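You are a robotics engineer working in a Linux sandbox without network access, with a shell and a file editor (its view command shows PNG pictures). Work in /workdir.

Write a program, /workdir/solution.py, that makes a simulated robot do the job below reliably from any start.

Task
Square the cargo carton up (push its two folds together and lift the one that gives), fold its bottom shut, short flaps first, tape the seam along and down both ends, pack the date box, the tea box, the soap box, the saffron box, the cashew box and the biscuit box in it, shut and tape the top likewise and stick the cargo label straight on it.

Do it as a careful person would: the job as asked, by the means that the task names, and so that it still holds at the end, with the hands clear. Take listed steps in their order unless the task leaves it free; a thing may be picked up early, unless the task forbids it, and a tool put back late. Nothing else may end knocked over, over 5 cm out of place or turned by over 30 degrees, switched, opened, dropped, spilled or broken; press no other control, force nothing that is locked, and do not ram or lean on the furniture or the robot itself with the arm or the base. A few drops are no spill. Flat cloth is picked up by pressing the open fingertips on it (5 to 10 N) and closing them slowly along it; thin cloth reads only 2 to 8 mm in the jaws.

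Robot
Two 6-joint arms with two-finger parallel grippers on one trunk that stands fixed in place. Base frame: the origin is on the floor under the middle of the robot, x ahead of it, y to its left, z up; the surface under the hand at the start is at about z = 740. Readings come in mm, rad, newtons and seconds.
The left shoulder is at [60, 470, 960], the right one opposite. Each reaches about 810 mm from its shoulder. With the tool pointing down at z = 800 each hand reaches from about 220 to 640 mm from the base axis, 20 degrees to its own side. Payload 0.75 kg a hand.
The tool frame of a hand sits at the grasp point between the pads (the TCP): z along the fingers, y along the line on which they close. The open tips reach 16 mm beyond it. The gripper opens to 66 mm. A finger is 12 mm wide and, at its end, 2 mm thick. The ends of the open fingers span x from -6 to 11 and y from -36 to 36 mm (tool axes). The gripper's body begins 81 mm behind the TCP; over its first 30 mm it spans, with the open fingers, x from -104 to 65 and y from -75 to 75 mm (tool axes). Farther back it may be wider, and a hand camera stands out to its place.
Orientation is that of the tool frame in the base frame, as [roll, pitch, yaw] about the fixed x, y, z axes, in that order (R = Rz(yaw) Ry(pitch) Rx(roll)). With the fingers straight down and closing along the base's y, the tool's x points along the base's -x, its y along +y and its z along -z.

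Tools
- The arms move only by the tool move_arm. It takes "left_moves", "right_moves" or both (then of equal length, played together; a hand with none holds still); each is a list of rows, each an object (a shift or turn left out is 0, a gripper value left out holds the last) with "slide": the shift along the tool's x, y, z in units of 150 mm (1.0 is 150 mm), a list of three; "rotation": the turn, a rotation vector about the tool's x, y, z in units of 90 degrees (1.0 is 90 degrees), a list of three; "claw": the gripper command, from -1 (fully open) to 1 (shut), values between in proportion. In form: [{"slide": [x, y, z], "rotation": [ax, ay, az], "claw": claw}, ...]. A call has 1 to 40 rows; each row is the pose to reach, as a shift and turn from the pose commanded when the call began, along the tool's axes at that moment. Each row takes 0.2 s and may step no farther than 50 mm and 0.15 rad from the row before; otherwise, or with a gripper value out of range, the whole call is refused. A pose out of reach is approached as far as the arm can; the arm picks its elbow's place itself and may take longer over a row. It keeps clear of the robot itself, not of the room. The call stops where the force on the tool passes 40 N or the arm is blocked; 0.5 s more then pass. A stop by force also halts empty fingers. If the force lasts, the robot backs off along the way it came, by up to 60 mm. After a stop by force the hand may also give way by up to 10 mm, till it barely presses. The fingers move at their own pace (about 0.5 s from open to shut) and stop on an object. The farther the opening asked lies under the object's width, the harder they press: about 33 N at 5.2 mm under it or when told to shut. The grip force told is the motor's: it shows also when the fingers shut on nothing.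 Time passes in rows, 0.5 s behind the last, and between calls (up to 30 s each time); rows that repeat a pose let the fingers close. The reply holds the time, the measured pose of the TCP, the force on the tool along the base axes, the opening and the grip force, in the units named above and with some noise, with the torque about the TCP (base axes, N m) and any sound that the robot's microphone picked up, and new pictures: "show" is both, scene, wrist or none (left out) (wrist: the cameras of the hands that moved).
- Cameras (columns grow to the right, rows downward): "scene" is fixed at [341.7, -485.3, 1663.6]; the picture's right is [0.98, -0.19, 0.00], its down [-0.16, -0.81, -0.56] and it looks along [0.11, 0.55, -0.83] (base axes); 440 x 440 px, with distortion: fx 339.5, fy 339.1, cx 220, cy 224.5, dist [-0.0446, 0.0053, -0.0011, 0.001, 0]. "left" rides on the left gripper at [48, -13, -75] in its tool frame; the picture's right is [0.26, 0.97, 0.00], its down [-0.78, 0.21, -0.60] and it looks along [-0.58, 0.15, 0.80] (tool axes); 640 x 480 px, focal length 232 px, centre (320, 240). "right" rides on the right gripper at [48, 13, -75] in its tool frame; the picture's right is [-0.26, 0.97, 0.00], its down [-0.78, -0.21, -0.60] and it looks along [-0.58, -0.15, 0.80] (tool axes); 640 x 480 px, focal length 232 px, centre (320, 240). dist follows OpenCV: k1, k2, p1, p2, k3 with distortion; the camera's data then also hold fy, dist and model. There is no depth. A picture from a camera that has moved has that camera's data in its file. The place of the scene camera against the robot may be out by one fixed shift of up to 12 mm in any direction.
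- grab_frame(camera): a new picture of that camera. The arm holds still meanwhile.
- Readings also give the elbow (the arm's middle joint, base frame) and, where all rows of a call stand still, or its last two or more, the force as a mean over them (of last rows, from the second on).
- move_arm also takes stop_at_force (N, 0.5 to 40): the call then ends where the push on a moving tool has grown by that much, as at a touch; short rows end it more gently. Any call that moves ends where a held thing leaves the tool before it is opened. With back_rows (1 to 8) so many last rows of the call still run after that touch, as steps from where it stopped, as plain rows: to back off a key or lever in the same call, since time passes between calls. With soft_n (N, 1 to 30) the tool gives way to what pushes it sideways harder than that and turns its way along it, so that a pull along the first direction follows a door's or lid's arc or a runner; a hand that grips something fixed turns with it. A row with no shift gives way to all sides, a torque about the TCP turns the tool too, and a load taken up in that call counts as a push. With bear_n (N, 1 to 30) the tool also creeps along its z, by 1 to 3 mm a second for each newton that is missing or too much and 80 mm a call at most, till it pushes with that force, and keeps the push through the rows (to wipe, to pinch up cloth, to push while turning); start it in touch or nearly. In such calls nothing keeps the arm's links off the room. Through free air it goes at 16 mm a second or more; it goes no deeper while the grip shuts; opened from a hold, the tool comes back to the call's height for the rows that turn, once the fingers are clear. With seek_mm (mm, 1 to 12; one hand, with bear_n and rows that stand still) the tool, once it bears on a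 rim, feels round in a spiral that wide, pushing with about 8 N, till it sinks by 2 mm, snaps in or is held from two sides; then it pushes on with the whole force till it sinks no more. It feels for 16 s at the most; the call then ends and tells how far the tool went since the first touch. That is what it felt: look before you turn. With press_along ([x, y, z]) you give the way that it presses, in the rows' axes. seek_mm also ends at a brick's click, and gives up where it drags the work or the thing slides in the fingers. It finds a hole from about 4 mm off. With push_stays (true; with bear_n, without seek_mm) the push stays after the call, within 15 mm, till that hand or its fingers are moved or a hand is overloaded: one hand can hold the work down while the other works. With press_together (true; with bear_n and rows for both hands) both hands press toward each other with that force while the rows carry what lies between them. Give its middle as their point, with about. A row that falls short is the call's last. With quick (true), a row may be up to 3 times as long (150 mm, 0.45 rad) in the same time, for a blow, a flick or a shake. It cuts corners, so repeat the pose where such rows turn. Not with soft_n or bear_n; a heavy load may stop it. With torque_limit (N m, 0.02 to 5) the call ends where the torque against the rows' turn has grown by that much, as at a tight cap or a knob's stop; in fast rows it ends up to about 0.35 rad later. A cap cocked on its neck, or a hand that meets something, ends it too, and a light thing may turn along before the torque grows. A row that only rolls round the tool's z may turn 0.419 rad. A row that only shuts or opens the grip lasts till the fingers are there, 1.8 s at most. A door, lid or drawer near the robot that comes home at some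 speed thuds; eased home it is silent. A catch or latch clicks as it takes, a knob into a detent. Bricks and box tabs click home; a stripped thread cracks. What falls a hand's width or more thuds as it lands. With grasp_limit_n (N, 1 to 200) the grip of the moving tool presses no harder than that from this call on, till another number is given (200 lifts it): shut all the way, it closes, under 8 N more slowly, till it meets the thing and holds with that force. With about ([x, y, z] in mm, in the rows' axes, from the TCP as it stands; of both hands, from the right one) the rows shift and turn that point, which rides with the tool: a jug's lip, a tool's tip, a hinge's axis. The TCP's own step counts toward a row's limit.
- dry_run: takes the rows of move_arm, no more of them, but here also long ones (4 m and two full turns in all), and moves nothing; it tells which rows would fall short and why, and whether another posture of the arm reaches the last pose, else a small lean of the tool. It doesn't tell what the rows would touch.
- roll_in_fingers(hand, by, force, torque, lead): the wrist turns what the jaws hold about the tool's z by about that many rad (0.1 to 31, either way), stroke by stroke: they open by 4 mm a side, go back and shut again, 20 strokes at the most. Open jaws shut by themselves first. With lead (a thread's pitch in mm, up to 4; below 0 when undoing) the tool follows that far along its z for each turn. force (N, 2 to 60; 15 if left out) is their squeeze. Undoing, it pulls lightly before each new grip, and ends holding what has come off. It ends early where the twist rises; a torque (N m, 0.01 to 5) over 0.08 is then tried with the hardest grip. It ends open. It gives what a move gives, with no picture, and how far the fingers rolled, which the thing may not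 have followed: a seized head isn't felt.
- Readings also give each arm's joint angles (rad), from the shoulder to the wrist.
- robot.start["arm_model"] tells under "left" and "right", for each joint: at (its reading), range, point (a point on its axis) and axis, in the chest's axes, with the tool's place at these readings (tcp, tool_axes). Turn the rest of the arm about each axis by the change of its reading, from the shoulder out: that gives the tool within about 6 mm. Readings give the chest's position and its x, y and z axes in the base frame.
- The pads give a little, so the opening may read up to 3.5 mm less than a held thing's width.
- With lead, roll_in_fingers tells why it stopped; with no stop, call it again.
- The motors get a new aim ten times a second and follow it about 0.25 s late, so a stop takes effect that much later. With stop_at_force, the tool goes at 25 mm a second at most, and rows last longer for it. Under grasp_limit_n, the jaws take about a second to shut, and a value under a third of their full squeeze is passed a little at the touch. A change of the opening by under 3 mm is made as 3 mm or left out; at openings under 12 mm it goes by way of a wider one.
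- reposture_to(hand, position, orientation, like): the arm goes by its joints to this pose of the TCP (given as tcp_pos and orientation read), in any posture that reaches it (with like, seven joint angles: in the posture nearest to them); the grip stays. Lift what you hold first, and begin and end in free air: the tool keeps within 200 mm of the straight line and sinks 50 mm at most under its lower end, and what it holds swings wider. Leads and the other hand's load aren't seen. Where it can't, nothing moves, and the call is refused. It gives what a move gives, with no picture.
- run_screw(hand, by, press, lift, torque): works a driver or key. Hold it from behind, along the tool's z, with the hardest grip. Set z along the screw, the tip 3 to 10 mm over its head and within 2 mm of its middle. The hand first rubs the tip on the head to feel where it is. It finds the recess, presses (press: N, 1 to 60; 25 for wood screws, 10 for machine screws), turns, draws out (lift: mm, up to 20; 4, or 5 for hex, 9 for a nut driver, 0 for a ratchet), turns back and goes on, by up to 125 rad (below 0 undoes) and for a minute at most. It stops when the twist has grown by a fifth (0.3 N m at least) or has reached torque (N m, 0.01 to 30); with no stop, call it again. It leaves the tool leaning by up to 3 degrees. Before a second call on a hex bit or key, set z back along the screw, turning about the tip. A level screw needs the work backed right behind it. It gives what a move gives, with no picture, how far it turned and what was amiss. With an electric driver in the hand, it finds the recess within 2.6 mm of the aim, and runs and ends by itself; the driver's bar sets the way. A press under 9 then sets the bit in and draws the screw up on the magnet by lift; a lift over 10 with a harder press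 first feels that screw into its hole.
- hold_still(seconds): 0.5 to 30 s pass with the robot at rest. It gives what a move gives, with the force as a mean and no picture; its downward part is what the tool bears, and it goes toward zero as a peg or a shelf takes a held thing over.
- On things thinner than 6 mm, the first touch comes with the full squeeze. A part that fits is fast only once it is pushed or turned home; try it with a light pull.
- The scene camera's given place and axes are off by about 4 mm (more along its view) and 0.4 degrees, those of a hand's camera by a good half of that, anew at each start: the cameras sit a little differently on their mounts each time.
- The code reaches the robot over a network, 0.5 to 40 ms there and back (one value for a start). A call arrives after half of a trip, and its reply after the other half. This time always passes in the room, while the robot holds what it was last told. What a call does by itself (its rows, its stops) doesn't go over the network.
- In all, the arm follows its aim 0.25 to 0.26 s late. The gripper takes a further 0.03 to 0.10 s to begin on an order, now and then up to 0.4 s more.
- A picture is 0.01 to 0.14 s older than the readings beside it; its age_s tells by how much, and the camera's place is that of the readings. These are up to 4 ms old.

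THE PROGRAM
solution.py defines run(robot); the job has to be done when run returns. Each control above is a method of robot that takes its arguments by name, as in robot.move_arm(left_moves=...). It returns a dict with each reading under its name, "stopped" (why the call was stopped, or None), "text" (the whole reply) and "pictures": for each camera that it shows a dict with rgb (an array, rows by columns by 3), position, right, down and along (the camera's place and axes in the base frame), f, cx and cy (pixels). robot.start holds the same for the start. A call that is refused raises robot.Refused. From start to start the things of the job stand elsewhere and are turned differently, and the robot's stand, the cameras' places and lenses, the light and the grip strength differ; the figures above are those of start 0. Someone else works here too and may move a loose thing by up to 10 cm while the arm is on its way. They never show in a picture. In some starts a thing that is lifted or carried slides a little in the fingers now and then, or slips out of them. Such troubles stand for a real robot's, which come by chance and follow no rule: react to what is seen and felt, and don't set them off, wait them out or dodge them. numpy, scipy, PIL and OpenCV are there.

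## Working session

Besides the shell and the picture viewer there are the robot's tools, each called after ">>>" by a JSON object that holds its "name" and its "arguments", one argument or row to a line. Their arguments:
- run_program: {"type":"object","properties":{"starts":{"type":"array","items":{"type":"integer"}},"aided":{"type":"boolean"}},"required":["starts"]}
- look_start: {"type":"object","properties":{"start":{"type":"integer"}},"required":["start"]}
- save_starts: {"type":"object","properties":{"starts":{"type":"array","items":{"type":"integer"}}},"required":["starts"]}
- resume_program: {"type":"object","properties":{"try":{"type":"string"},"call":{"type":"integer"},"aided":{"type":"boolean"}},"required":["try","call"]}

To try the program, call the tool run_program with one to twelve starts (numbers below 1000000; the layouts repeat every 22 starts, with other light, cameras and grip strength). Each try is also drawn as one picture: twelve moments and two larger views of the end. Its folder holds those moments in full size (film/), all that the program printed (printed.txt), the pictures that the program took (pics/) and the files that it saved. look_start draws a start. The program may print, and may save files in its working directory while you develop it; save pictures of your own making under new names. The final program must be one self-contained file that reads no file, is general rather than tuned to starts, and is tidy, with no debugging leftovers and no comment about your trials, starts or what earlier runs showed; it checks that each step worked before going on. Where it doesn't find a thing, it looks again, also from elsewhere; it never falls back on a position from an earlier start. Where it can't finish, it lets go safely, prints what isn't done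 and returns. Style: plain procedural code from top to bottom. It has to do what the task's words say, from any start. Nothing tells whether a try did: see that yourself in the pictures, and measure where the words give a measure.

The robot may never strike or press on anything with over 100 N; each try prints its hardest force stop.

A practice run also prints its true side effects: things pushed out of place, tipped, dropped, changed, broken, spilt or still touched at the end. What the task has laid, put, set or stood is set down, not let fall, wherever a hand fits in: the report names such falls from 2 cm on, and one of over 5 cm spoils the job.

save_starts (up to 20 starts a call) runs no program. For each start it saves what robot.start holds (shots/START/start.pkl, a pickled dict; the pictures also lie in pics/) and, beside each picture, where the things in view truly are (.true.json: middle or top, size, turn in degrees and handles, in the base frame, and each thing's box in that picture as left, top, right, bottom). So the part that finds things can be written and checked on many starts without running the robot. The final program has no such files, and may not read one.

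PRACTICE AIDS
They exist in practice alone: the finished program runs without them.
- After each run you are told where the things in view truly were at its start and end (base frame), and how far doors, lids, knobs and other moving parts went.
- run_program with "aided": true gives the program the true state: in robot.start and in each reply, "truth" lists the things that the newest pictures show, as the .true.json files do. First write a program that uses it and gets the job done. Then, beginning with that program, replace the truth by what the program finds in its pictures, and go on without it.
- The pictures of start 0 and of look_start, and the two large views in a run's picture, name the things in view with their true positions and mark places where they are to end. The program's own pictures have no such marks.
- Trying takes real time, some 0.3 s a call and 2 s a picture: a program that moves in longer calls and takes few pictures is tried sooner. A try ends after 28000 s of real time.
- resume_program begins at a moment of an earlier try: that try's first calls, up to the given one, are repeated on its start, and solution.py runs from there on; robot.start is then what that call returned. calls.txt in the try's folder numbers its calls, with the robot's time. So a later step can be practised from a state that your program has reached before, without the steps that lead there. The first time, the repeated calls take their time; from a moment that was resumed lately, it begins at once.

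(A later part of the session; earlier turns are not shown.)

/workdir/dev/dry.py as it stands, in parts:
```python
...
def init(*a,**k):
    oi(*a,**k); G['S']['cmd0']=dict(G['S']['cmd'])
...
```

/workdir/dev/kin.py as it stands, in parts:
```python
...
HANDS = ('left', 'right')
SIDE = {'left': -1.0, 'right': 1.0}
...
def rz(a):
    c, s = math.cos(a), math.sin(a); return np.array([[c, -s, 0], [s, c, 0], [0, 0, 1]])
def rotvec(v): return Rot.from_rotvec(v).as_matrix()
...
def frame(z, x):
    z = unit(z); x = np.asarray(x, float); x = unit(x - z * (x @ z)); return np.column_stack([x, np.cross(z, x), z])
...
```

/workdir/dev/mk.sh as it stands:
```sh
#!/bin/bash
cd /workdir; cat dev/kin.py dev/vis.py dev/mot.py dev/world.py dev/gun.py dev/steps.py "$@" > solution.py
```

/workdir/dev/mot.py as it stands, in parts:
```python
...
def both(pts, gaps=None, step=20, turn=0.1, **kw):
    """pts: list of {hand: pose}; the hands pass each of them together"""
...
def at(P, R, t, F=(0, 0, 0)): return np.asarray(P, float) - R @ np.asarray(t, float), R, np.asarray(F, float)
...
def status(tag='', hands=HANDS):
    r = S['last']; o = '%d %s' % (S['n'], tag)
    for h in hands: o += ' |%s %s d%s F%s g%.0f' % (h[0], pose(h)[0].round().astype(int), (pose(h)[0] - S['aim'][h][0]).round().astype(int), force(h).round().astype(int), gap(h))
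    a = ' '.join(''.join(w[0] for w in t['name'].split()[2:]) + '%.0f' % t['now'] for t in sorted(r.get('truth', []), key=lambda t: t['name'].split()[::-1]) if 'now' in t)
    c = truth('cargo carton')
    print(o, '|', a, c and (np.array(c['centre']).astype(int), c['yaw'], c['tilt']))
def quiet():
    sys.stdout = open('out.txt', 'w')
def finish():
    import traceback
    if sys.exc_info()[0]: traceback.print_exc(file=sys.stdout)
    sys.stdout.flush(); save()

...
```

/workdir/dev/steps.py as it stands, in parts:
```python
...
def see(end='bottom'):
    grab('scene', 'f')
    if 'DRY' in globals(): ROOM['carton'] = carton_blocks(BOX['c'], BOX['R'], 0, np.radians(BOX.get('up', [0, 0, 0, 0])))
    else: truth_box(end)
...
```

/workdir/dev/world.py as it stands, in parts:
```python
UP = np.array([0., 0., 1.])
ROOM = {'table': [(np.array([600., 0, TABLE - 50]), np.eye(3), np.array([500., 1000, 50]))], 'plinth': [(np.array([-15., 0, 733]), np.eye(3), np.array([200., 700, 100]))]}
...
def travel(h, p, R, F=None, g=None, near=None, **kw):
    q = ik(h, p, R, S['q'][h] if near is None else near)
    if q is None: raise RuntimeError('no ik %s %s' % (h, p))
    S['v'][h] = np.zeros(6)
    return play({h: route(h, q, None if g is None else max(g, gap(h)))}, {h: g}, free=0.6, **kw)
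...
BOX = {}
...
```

```bash
cd /workdir/dev; cat >> steps.py <<'E'
def vee(h, c, u, al, pitch, F=0., back=0.):
    z0 = u * SIDE[h]; R = rotvec(-u * math.radians(al)) @ rotvec(np.cross(UP, z0) * math.radians(pitch)) @ frame(z0, UP * SIDE[h]) @ rz(math.radians(12 * (h == 'left')))
    return at(c - z0 * (123 + back), R, [2, 0, 16], F * z0)
def flip():
    u = BOX['R'] @ rz(math.radians(-29))[:, 0]; c = BOX['c'] * [1, 1, 0]; b0 = {'left': 15, 'right': 45}; F = 9
    def both_at(z, al, b, F=0., back=0.): return {h: vee(h, c + z * UP, u, al, b[h], F, back) for h in HANDS}
    for h in HANDS: travel(h, *both_at(880, 0, b0, 0, 65)[h], g=66, near=np.radians([0, 0, 0, 0, -50, 0]) if h == 'left' else None)
    both([both_at(844, 0, b0, 0, 45)], free=0.7); both([both_at(844, 0, b0, 0, 12)], step=10, free=0.5, show='both', tag='v'); status('near')
    both([both_at(844, 0, b0), both_at(844, 0, b0, F)], step=3, show='both', tag='v'); status('held')
    def pit(al): k = math.cos(math.radians(al)); return {'left': 0, 'right': (45 if k > 0 else 25) * k * abs(k)}
    both([both_at(870, 0, b0, F)], step=5, show='both', tag='v'); status('up')
    both([both_at(932, 0, pit(0), F)], step=8, show='both', tag='v'); status('up')
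    for a in (0, 60, 120): both([both_at(932, al, pit(al), F) for al in range(a + 5, a + 61, 5)], show='both', tag='v'); status('%d' % (a + 60))
    b1 = {'left': -35, 'right': -35}
    both([both_at(890, 180, {'left': -10, 'right': -35}, F), both_at(845, 180, b1, F)], step=8, show='both', tag='v'); status('low')
    both([both_at(821, 180, b1, F)], step=4, show='both', tag='v'); status('down')
    both([both_at(823, 180, b1), both_at(826, 180, b1, 0, 15), both_at(850, 180, b1, 0, 60)], step=6, show='both', tag='v'); status('free')
E
cat > e40.py <<'E'
def run(robot):
    init(robot,('069',131)); quiet()
    try:
        BOX.update(c=np.array([398.2,-39,876.]),R=rz(math.radians(146)),sk=0.,up=[90]*4); see()
        ROOM['feeder']=[(np.array([320,-290,778.]),rz(math.radians(-11)),np.array([90,60,38.]))]
        ROOM['gun']=[(np.array([525,-391,769.]),rz(math.radians(88)),np.array([154,63,29.]))]
        flip()
    finally: finish()
E
./mk.sh dev/e40.py;  python3 dry.py 18 -v 2>&1 | grep -v '|' | cut -c1-150 | tail -32
```

```text
  dry 133 l 21 [ 43  17 149 -14 -63  -6] q4 0 far 396 arms 615 body 48 plinth
  dry 134 r 9 [16 39 75 42 79 64] q4 77 far 514 arms 371 body 73 gun
  dry 135 l 3 [ 44  27 143 -12 -67  -8] q4 64 far 246 arms 331 body 24 plinth
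  dry 135 r 3 [18 42 78 43 73 62] q4 73 far 511 arms 331 body 37 gun
  dry 136 l 4 [ 46  29 137 -10 -62  -7] q4 62 far 277 arms 265 body 27 plinth
  dry 136 r 4 [22 41 80 44 71 64] q4 71 far 504 arms 265 body 21 carton
  dry 137 l 10 [ 47  29 134 -10 -61  -6] q4 61 far 288 arms 241 body 37 plinth
  dry 137 r 10 [23 41 80 45 70 64] q4 70 far 501 arms 241 body 13 carton
  dry 138 l 6 [ 47  24 135 -11 -56  -5] q4 56 far 287 arms 241 body 43 plinth
  dry 138 r 6 [23 38 79 44 72 67] q4 70 far 502 arms 241 body 16 carton
  dry 139 l 8 [ 47  22 137  -9 -71  -5] q4 58 far 282 arms 241 body 54 carton
  dry 139 r 8 [23 33 75 43 78 73] q4 73 far 513 arms 241 body 39 carton
  dry 140 l 19 [ 47  22 137  -9 -71 -65] q4 71 far 276 arms 243 body 52 carton
  dry 140 r 19 [ 16  42  89  81  86 -10] q4 64 far 500 arms 243 body 61 carton
  dry 141 l 13 [  47   22  137   -9  -72 -126] q4 71 far 276 arms 244 body 22 plinth
  dry 141 r 13 [ 17  52  69  76 100 -62] q4 88 far 529 arms 244 body 53 gun
JUMP left v 9 [ 48.3  23.4 136.4 164.4  70.5   3.3] [  48.4   23.4  136.4  -15.6  -70.5 -171.7]
DRY jump left [  47.   23.  137.   -9.  -72. -170.] [ 46.  23. 137. 171.  69.   5.]
  dry 142 l 12 [ 46  23 137 170  69  -5] q4 69 far 276 arms 244 body 23 plinth
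  dry 142 r 12 [  19   39   77   61   85 -117] q4 85 far 543 arms 244 body 61 carton
  dry 143 l 11 [ 48  19 129 160  24   5] q4 24 far 312 arms 238 body 15 carton
  dry 143 r 11 [  21   44   80   54   74 -122] q4 74 far 507 arms 238 body 30 carton
  dry 144 l 6 [ 48  23 129 164  28   2] q4 24 far 312 arms 238 body 8 carton
  dry 144 r 6 [  21   47   80   54   73 -124] q4 73 far 501 arms 238 body 14 carton
  dry 145 l 17 [ 45  11 142 159  29   3] q4 27 far 312 arms 238 body 8 carton
  dry 145 r 17 [  14   45   76   50   81 -123] q4 73 far 513 arms 238 body 15 carton
```

```bash
cd /workdir; ls; ls dev; wc -l dev/*.py
```

```text
dev
m1.png
m2.png
pics
runs
shots
solution.py
start0
v.png
cal.pkl
cal_free.pkl
camerr.py
dry.py
e1.py
e10.py
e11.py
e12.py
e13.py
e14.py
e15.py
e16.py
e17.py
e18.py
e19.py
e2.py
e20.py
e21.py
e22.py
e23.py
e24.py
e25.py
e26.py
e27.py
e28.py
e29.py
e3.py
e30.py
e31.py
e32.py
e33.py
e34.py
e35.py
e36.py
e37.py
e38.py
e39.py
e4.py
e40.py
e5.py
e6.py
e7.py
e8.py
e9.py
fr.py
fr2.py
gun.py
kin.py
lib0.py
mk.sh
mont.py
mot.py
mot_old.py
o.sh
off.py
steps.py
t.py
t2.py
t3.py
t4.py
tpl.pkl
truecam.py
up.py
vis.py
world.py
    21 dev/camerr.py
    59 dev/dry.py
    26 dev/e1.py
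    12 dev/e10.py
    20 dev/e11.py
    19 dev/e12.py
    12 dev/e13.py
    17 dev/e14.py
    13 dev/e15.py
    17 dev/e16.py
    15 dev/e17.py
    25 dev/e18.py
    20 dev/e19.py
    25 dev/e2.py
    15 dev/e20.py
     7 dev/e21.py
    13 dev/e22.py
    11 dev/e23.py
    33 dev/e24.py
    22 dev/e25.py
    12 dev/e26.py
    13 dev/e27.py
     6 dev/e28.py
     6 dev/e29.py
    26 dev/e3.py
     6 dev/e30.py
     7 dev/e31.py
     8 dev/e32.py
     7 dev/e33.py
    15 dev/e34.py
    23 dev/e35.py
    33 dev/e36.py
    13 dev/e37.py
    23 dev/e38.py
    17 dev/e39.py
    11 dev/e4.py
     8 dev/e40.py
    20 dev/e5.py
    20 dev/e6.py
    14 dev/e7.py
    18 dev/e8.py
    14 dev/e9.py
    30 dev/fr.py
    22 dev/fr2.py
    43 dev/gun.py
    50 dev/kin.py
    29 dev/lib0.py
    23 dev/mont.py
   196 dev/mot.py
   171 dev/mot_old.py
    15 dev/off.py
   136 dev/steps.py
    51 dev/t.py
    10 dev/t2.py
    10 dev/t3.py
    26 dev/t4.py
    77 dev/truecam.py
    20 dev/up.py
   128 dev/vis.py
    86 dev/world.py
  1845 total
```

```bash
cd /workdir/dev; cat kin.py mot.py
```

```text
import math
import numpy as np
from scipy.spatial.transform import Rotation as Rot
HANDS = ('left', 'right')
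SIDE = {'left': -1.0, 'right': 1.0}
SHOULDER = {'left': np.array([60., 470., 960.]), 'right': np.array([60., -470., 960.])}
UPPER = np.array([59.55, 0., 300.]); FORE = 300.0; HAND = 199.7
LIMITS = np.array([[-3.05, 3.05], [-1.81, 1.22], [0.2, 3.1], [-3.05, 3.05], [-1.83, 2.19], [-3.05, 3.05]])
def unit(v):
    v = np.asarray(v, float); return v / np.linalg.norm(v)
def rx(a):
    c, s = math.cos(a), math.sin(a); return np.array([[1, 0, 0], [0, c, -s], [0, s, c]])
def ry(a):
    c, s = math.cos(a), math.sin(a); return np.array([[c, 0, s], [0, 1, 0], [-s, 0, c]])
def rz(a):
    c, s = math.cos(a), math.sin(a); return np.array([[c, -s, 0], [s, c, 0], [0, 0, 1]])
def rotvec(v): return Rot.from_rotvec(v).as_matrix()
def logrot(R): return Rot.from_matrix(R).as_rotvec()
def rpy(o): return Rot.from_euler('xyz', o).as_matrix()
def wrap(a): return (a + math.pi) % (2 * math.pi) - math.pi
def frame(z, x):
    z = unit(z); x = np.asarray(x, float); x = unit(x - z * (x @ z)); return np.column_stack([x, np.cross(z, x), z])
def chain(h, q):
    s = SIDE[h]; A = rz(s * q[0]); e = SHOULDER[h] + A @ ry(q[1]) @ UPPER
    B = A @ ry(q[1] + q[2]); w = e + B[:, 2] * FORE
    R = B @ rz(s * q[3]) @ ry(q[4]) @ rz(s * q[5])
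    return e, w, w + R[:, 2] * HAND, R
def fk(h, q): return chain(h, q)[2:]
def ik_all(h, p, R):
    s = SIDE[h]; w = np.asarray(p, float) - R[:, 2] * HAND - SHOULDER[h]
    a = np.linalg.norm(UPPER); d = np.linalg.norm(w)
    c = (d * d - a * a - FORE ** 2) / (2 * a * FORE)
    if abs(c) > 1: return []
    bend = math.acos(c); off = math.atan2(UPPER[0], UPPER[2])
    lean = math.atan2(math.hypot(w[0], w[1]), w[2]) - math.atan2(FORE * math.sin(bend), a + FORE * c)
    q0, q1, q2 = s * math.atan2(w[1], w[0]), lean - off, bend + off
    M = (rz(s * q0) @ ry(q1 + q2)).T @ R; out = []
    for f in (1, -1):
        q = np.array([q0, q1, q2, s * math.atan2(f * M[1, 2], f * M[0, 2]), f * math.acos(max(-1, min(1, M[2, 2]))), s * math.atan2(f * M[2, 1], -f * M[2, 0])])
        if np.all(q >= LIMITS[:, 0]) and np.all(q <= LIMITS[:, 1]): out.append(q)
    return out
def ik(h, p, R, near=None):
    qs = ik_all(h, p, R)
    if not qs: return None
    if near is None: near = np.array([0, 0, 0, 0, 1, 0])
    return min(qs, key=lambda q: np.abs(q - near)[3:].sum())
def jacobian(h, q):
    s = SIDE[h]; e, w, p, R = chain(h, q); A = rz(s * q[0]); B = A @ ry(q[1] + q[2])
    axes = [s * A[:, 2], A[:, 1], A[:, 1], s * B[:, 2], (B @ rz(s * q[3]))[:, 1], s * R[:, 2]]
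    return np.column_stack([np.r_[np.cross(a, p - o) / 1000, a] for a, o in zip(axes, (SHOULDER[h], SHOULDER[h], e, w, w, w))])
import pickle, time, sys
from PIL import Image
np.set_printoptions(precision=1, suppress=True, linewidth=200)
S = {}
LOG = []; GUN = {}
STIFF = np.array([90., 250., 220., 70., 70., 30.])
def joints(h, r=None):
    return np.delete(np.array((r or S['last'])[h + '_joint angles'], float), 2)
def read_pose(h):
    r = S['last']; return np.array(r[h + '_tcp_pos'], float), rpy(r[h + '_orientation'])
def pose(h): return true_pose(h, joints(h), *read_pose(h))
def force(h): return np.array(S['last'][h + '_wrist_force'], float)
def gap(h): return S['last'][h + '_finger_gap']
def resync(h):
    S['cmd'][h] = read_pose(h); S['aim'][h] = pose(h) + (np.zeros(3),); S['q'][h] = joints(h) + CAL[h][:6]; S['v'][h] = np.zeros(6)
    S['way'][h] = np.zeros(6); S['ask'][h] = joints(h); S['lost'][h] = True
def init(robot, resume=None):
    S.update(robot=robot, last=robot.start, n=0, cmd={}, aim={}, q={}, v={}, way={}, ask={}, lost={})
    if resume:
        import glob
        L = pickle.load(open(glob.glob('/workdir/runs/%s*/log.pkl' % resume[0])[0], 'rb')); e = [e for e in L if e['n'] == resume[1]][-1]
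        for k in ('cmd', 'aim', 'q', 'n', 'v'): S[k] = e[k]
        for h in HANDS: S['way'][h] = np.zeros(6); S['ask'][h] = S['q'][h] - CAL[h][:6]; S['lost'][h] = True
        for k in ('way', 'ask', 'lost'): S[k] = e.get(k, S[k])
        CAL.update(e['cal']); GUN.update(e.get('gun', {})); LOAD.update(e.get('load', {}))
        S['last'] = [x for x in L if x['n'] <= resume[1] and 'clock' in x][-1]
        return
    C = pickle.load(open('/workdir/dev/cal.pkl', 'rb')).get(tuple(robot.start['left_tcp_pos']))
    if C: CAL.update(C)
    for h in HANDS: resync(h)
    S['n'] = -1; note(robot.start, 'start')
def note(r, tag=''):
    S['n'] += 1
    e = {k: v for k, v in r.items() if k != 'pictures'}
    e['cams'] = {c: dict(p) for c, p in r.get('pictures', {}).items()}
    for k in ('cmd', 'aim', 'q', 'v', 'way', 'ask', 'lost'): e[k] = dict(S[k])
    e['n'] = S['n']; e['tag'] = tag; e['cal'] = dict(CAL); e['gun'] = dict(GUN); e['load'] = dict(LOAD)
    if 'clock' not in e:
        for h in HANDS: e[h + '_joint angles'] = S['last'][h + '_joint angles']
    LOG.append(e)
def save():
    pickle.dump(LOG, open('log.pkl', 'wb'))
def grab(cam, tag=''):
    r = S['robot'].grab_frame(camera=cam); note(r, tag); S['last']['truth'] = r.get('truth', []); return r
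STD = ('mean force', 'stops so far', 'stopped in row', 'tcp_pos', 'orientation', 'wrist_force', 'moment', 'finger_gap', 'finger_force', 'joint angles', 'elbow', 'joints allow', 'chest', 'clock')
def claw_for(mm): return float(np.clip(1 - mm / 33.0, -1, 1))
LOAD = {}
def own_weight(h, q):
    e, w, p, R = chain(h, q); J = jacobian(h, q); t = np.zeros(6)
    for P, m, n in ((e, 0.92, 2), (w, 0.84, 3), (w + 100 * R[:, 2] - 7 * R[:, 0], 0.9, 6)):
        f = np.array([0, 0, -9.81 * m]); t[:n] += (J.T @ np.r_[f, np.cross((P - p) / 1000, f)])[:n]
    return t
SAG = np.radians([0, 0.117, 0.127, 0.57, 0.32, 0.3]); RUB = np.radians([0.28, 0.12, 0.13, 0.11, 0.145, 0.28]); RUB_LOAD = np.radians([0.03, 0.062, 0.068, 0.14, 0.05, 0])
def command(h, q, aim):
    w = np.r_[aim[2] if len(aim) > 2 else np.zeros(3), 0, 0, 0]
    if h in LOAD:
        f = np.array([0, 0, LOAD[h][1]]); w = w + np.r_[f, np.cross(aim[1] @ LOAD[h][0] / 1000, f)]
    t, g = jacobian(h, q).T @ w, own_weight(h, q); ask = q - CAL[h][:6] + t / STIFF - SAG * g
    S['way'][h] = np.clip(S['way'][h] + (ask - S['ask'][h]) / 0.003, -1, 1); S['ask'][h] = ask
    return ask + S['way'][h] * (RUB + RUB_LOAD * np.abs(g - 0.7 * t))
def anchor(h, gain):
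    """the miss of a move through free air is put down to the commanded pose"""
    (p, R), (p1, R1), (pc, Rc) = read_pose(h), fk(h, S['q'][h] - CAL[h][:6]), S['cmd'][h]
    S['cmd'][h] = pc + gain * (p - p1), rotvec(gain * logrot(R @ R1.T)) @ Rc; S['lost'][h] = False
    S['ask'][h] = S['ask'][h] + gain * (joints(h) + CAL[h][:6] - S['q'][h])
def play(paths, gaps=None, tag='', go_on=4, free=0, **kw):
    n = max(len(v) for v in paths.values()); gaps = gaps or {}; rows = []; last = dict(S['cmd']); told = {}
    for i in range(n):
        row = {}
        for h, path in paths.items():
            aim = path[min(i, len(path) - 1)]
            q = aim[3] if len(aim) > 3 else ik(h, *aim[:2], S['q'][h]); aim = aim[:3]
            if q is None: raise RuntimeError('UNREACHABLE %s %s %d %s' % (h, tag, i, aim[0]))
            if np.abs(q - S['q'][h]).max() > 0.5: print('JUMP', h, tag, i, np.degrees(q), np.degrees(S['q'][h]))
            S['q'][h] = q; S['aim'][h] = aim; row[h] = fk(h, command(h, q, aim))
        m = max(len(seg(last[h], row[h], 49, 0.147)) for h in paths)
        for k in range(1, m + 1):
            rows.append((i, {h: (last[h][0] + (row[h][0] - last[h][0]) * k / m, last[h][1] @ rotvec(logrot(last[h][1].T @ row[h][1]) * k / m)) for h in paths}))
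        last = row
    for a in range(0, len(rows), 40):
        args = {h + '_moves': [] for h in paths}; final = a + 40 >= len(rows)
        for i, row in rows[a:a + 40]:
            for h, (p, R) in row.items():
                p0, R0 = S['cmd'][h]; g = gaps.get(h)
                args[h + '_moves'].append({'slide': list(R0.T @ (p - p0) / 150), 'rotation': list(logrot(R0.T @ R) / (math.pi / 2))})
                if g is not None: args[h + '_moves'][-1]['claw'] = claw_for(g[min(i, len(g) - 1)] if isinstance(g, list) else g)
        S['cmd'].update(row); k = dict(kw)
        if not final: k.pop('show', None)
        r = S['last'] = S['robot'].move_arm(**args, **k)
        extra = [l for l in r['text'].split('\n') if l and not any(s in l for s in STD)]
        if r['stopped'] or any('out of reach' in l for l in extra) or 'bear_n' in kw or 'soft_n' in kw:
            for h in paths: resync(h)
        elif free and final:
            for h in paths: anchor(h, 1 if S['lost'][h] else free)
        S['fresh'] = free
        note(r, tag)
        if extra or r['stopped']: print(S['n'], tag, '!!', r['stopped'], extra)
        if r['stopped'] and 'left the tool' in r['stopped'] and go_on:
            i = rows[a + int(r['stopped'].split('row ')[1].split()[0]) - 1][0]
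            return play({h: v[min(i, len(v) - 1):] for h, v in paths.items()}, {h: g[min(i, len(g) - 1):] if isinstance(g, list) else g for h, g in gaps.items()}, tag, go_on - 1, free, **kw)
        if r['stopped']: break
    return r
def seg(a, b, step=30, turn=0.1):
    (p0, R0), (p, R) = a[:2], b[:2]; p = np.array(p, float); rv = logrot(R0.T @ R)
    f0, f = (np.array(x[2], float) if len(x) > 2 else np.zeros(3) for x in (a, b))
    n = max(1, int(math.ceil(max(np.linalg.norm(p - p0) / step, np.linalg.norm(rv) / turn, np.linalg.norm(f - f0) / 2))))
    return [(p0 + (p - p0) * i / n, R0 @ rotvec(rv * i / n), f0 + (f - f0) * i / n) for i in range(1, n + 1)]
def both(pts, gaps=None, step=20, turn=0.1, **kw):
    """pts: list of {hand: pose}; the hands pass each of them together"""
    cur = {h: S['aim'][h] for h in pts[0]}; paths = {h: [] for h in cur}
    for w in pts:
        w = {**cur, **w}; n = max(len(seg(cur[h], w[h], step, turn)) for h in cur)
        for h in cur:
            (p0, R0), (p, R) = cur[h][:2], w[h][:2]; f0, f = (np.array(x[2], float) if len(x) > 2 else np.zeros(3) for x in (cur[h], w[h])); rv = logrot(R0.T @ R)
            paths[h] += [(p0 + (p - p0) * i / n, R0 @ rotvec(rv * i / n), f0 + (f - f0) * i / n) for i in range(1, n + 1)]
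        cur = w
    return play(paths, gaps, **kw)
def at(P, R, t, F=(0, 0, 0)): return np.asarray(P, float) - R @ np.asarray(t, float), R, np.asarray(F, float)
def poly(h, pts, step=30, turn=0.1):
    out = []; a = S['aim'][h]
    for b in pts: out += seg(a, b, step, turn); a = out[-1]
    return out
def jline(h, q0, q1, step=32, turn=0.11):
    n = 1
    while True:
        qs = [q0 + (q1 - q0) * i / n for i in range(n + 1)]; path = [fk(h, q) for q in qs]
        if all(np.linalg.norm(b[0] - a[0]) <= step and np.linalg.norm(logrot(a[1].T @ b[1])) <= turn for a, b in zip(path, path[1:])) and np.abs(q1 - q0).max() / n < 0.2:
            return [(p, R, np.zeros(3), q) for (p, R), q in zip(path, qs)][1:]
        n += 1
def jpath(h, p, R, step=32, turn=0.11, near=None):
    q0 = S['q'][h]; q1 = ik(h, p, R, q0 if near is None else near); way = [q0, q1]
    if q1 is None: raise RuntimeError('no ik %s %s' % (h, p))
    b0, b1 = q0[4] - CAL[h][4], q1[4] - CAL[h][4]
    if b0 * b1 < 0:
        a, b = (q0 + (q1 - q0) * np.clip((b0 - np.sign(b0) * e) / (b0 - b1), 0, 1) for e in (0.17, -0.17))
        a[[3, 5]] = b[[3, 5]] = q0[[3, 5]] + (q1 - q0)[[3, 5]] * max(abs(b0) - 0.17, 1e-6) / (max(abs(b0) - 0.17, 1e-6) + max(abs(b1) - 0.17, 1e-6))
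        m = (a + b) / 2; m[4] = CAL[h][4]; e = np.sign(b0) * 0.06 * np.eye(6)[4]
        way = [q0, a, m + e, m - e, b, q1]
    return [x for a, b in zip(way, way[1:]) for x in jline(h, a, b, step, turn)]
def goto(h, p, R, F=None, g=None, near=None, **kw): return play({h: jpath(h, np.array(p, float), R, near=near)}, {h: g}, **kw)
def line(h, p, R=None, F=(0, 0, 0), g=None, step=20, turn=0.1, **kw):
    return play({h: poly(h, [(p, S['aim'][h][1] if R is None else R, F)], step, turn)}, {h: g}, **kw)
def grip(h, g, rows=3, **kw): return play({h: [S['aim'][h]] * rows}, {h: g}, **kw)
def tilted(az, tilt, roll=0.):
    """tool pointing down, leaned by tilt towards azimuth az (deg); roll about its axis"""
    return rz(math.radians(az)) @ ry(math.pi - math.radians(tilt)) @ rz(math.radians(roll))
def aim_cam(h, eye, target, roll, d=(-0.12, 0, 1)):
    m = np.array([48., 13 * SIDE[h], -75.]); eye = np.array(eye, float); z = unit(np.asarray(target, float) - eye)
    R = frame(z, [0, 0, -1] if abs(z[2]) < 0.9 else [-1, 0, 0]) @ rz(math.radians(roll)) @ frame(unit(d), [1, 0, 0]).T
    return eye - R @ m, R
def truth(name, r=None):
    for t in (r or S['last']).get('truth', []):
        if t['name'] == name: return t
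def status(tag='', hands=HANDS):
    r = S['last']; o = '%d %s' % (S['n'], tag)
    for h in hands: o += ' |%s %s d%s F%s g%.0f' % (h[0], pose(h)[0].round().astype(int), (pose(h)[0] - S['aim'][h][0]).round().astype(int), force(h).round().astype(int), gap(h))
    a = ' '.join(''.join(w[0] for w in t['name'].split()[2:]) + '%.0f' % t['now'] for t in sorted(r.get('truth', []), key=lambda t: t['name'].split()[::-1]) if 'now' in t)
    c = truth('cargo carton')
    print(o, '|', a, c and (np.array(c['centre']).astype(int), c['yaw'], c['tilt']))
def quiet():
    sys.stdout = open('out.txt', 'w')
def finish():
    import traceback
    if sys.exc_info()[0]: traceback.print_exc(file=sys.stdout)
    sys.stdout.flush(); save()

def trim(*hands, n=3, tol=2.0, **kw):
    for k in range(n):
        if 'show' not in kw and all(np.linalg.norm(pose(h)[0] - S['aim'][h][0]) < tol and np.linalg.norm(logrot(pose(h)[1].T @ S['aim'][h][1])) < 0.005 * tol for h in hands): break
        if not S.pop('fresh', 0):
            for h in hands: anchor(h, 0.7)
        play({h: [S['aim'][h]] for h in hands}, **kw)
def swing(h, p, R, near=None, tag=''):
    q = ik(h, p, R, S['q'][h] if near is None else near)
    if q is None: raise RuntimeError('no ik %s %s' % (h, p))
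    pc, Rc = fk(h, command(h, q, (p, R)))
    r = S['last'] = S['robot'].reposture_to(hand=h, position=list(pc), orientation=list(Rot.from_matrix(Rc).as_euler('xyz')), like=list(np.insert(q - CAL[h][:6], 2, 0)))
    S['cmd'][h] = (pc, Rc); S['aim'][h] = (np.array(p, float), R, np.zeros(3)); S['q'][h] = q; S['v'][h] = np.zeros(6); note(r, tag)
    extra = [l for l in r['text'].split('\n') if l and not any(s in l for s in STD)]
    if extra or r['stopped']: print(S['n'], tag, '!!', r['stopped'], extra)
    return r
def look(h, eye, target, tag='look', floor=775):
    c = []
    for d in ((-0.2, 0, 1),):
      for roll in range(-180, 180, 15):
        p, R = aim_cam(h, eye, target, roll, d=d); q = ik(h, p, R, S['q'][h])
        if q is None or abs(q[4]) < 0.25 or np.abs(q[3:]).max() > 2.9: continue
        if min((p + R @ np.array(t))[2] for t in ([0, 36, 16], [0, -36, 16], [-115, 0, -85], [0, 77, -81], [0, -77, -81], [65, 0, -68])) < floor: continue
        c.append((np.abs(q - S['q'][h]).sum() + 3 * (q[4] * S['q'][h][4] < 0), p, R, q))
    for s, p, R, q in sorted(c, key=lambda x: x[0])[:6]:
        try:
            if q[4] * S['q'][h][4] > 0: goto(h, p, R)
            else: swing(h, p, R)
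            return grab(h, tag)
        except S['robot'].Refused as e: print('refused', e)
    print('no look', eye)
```

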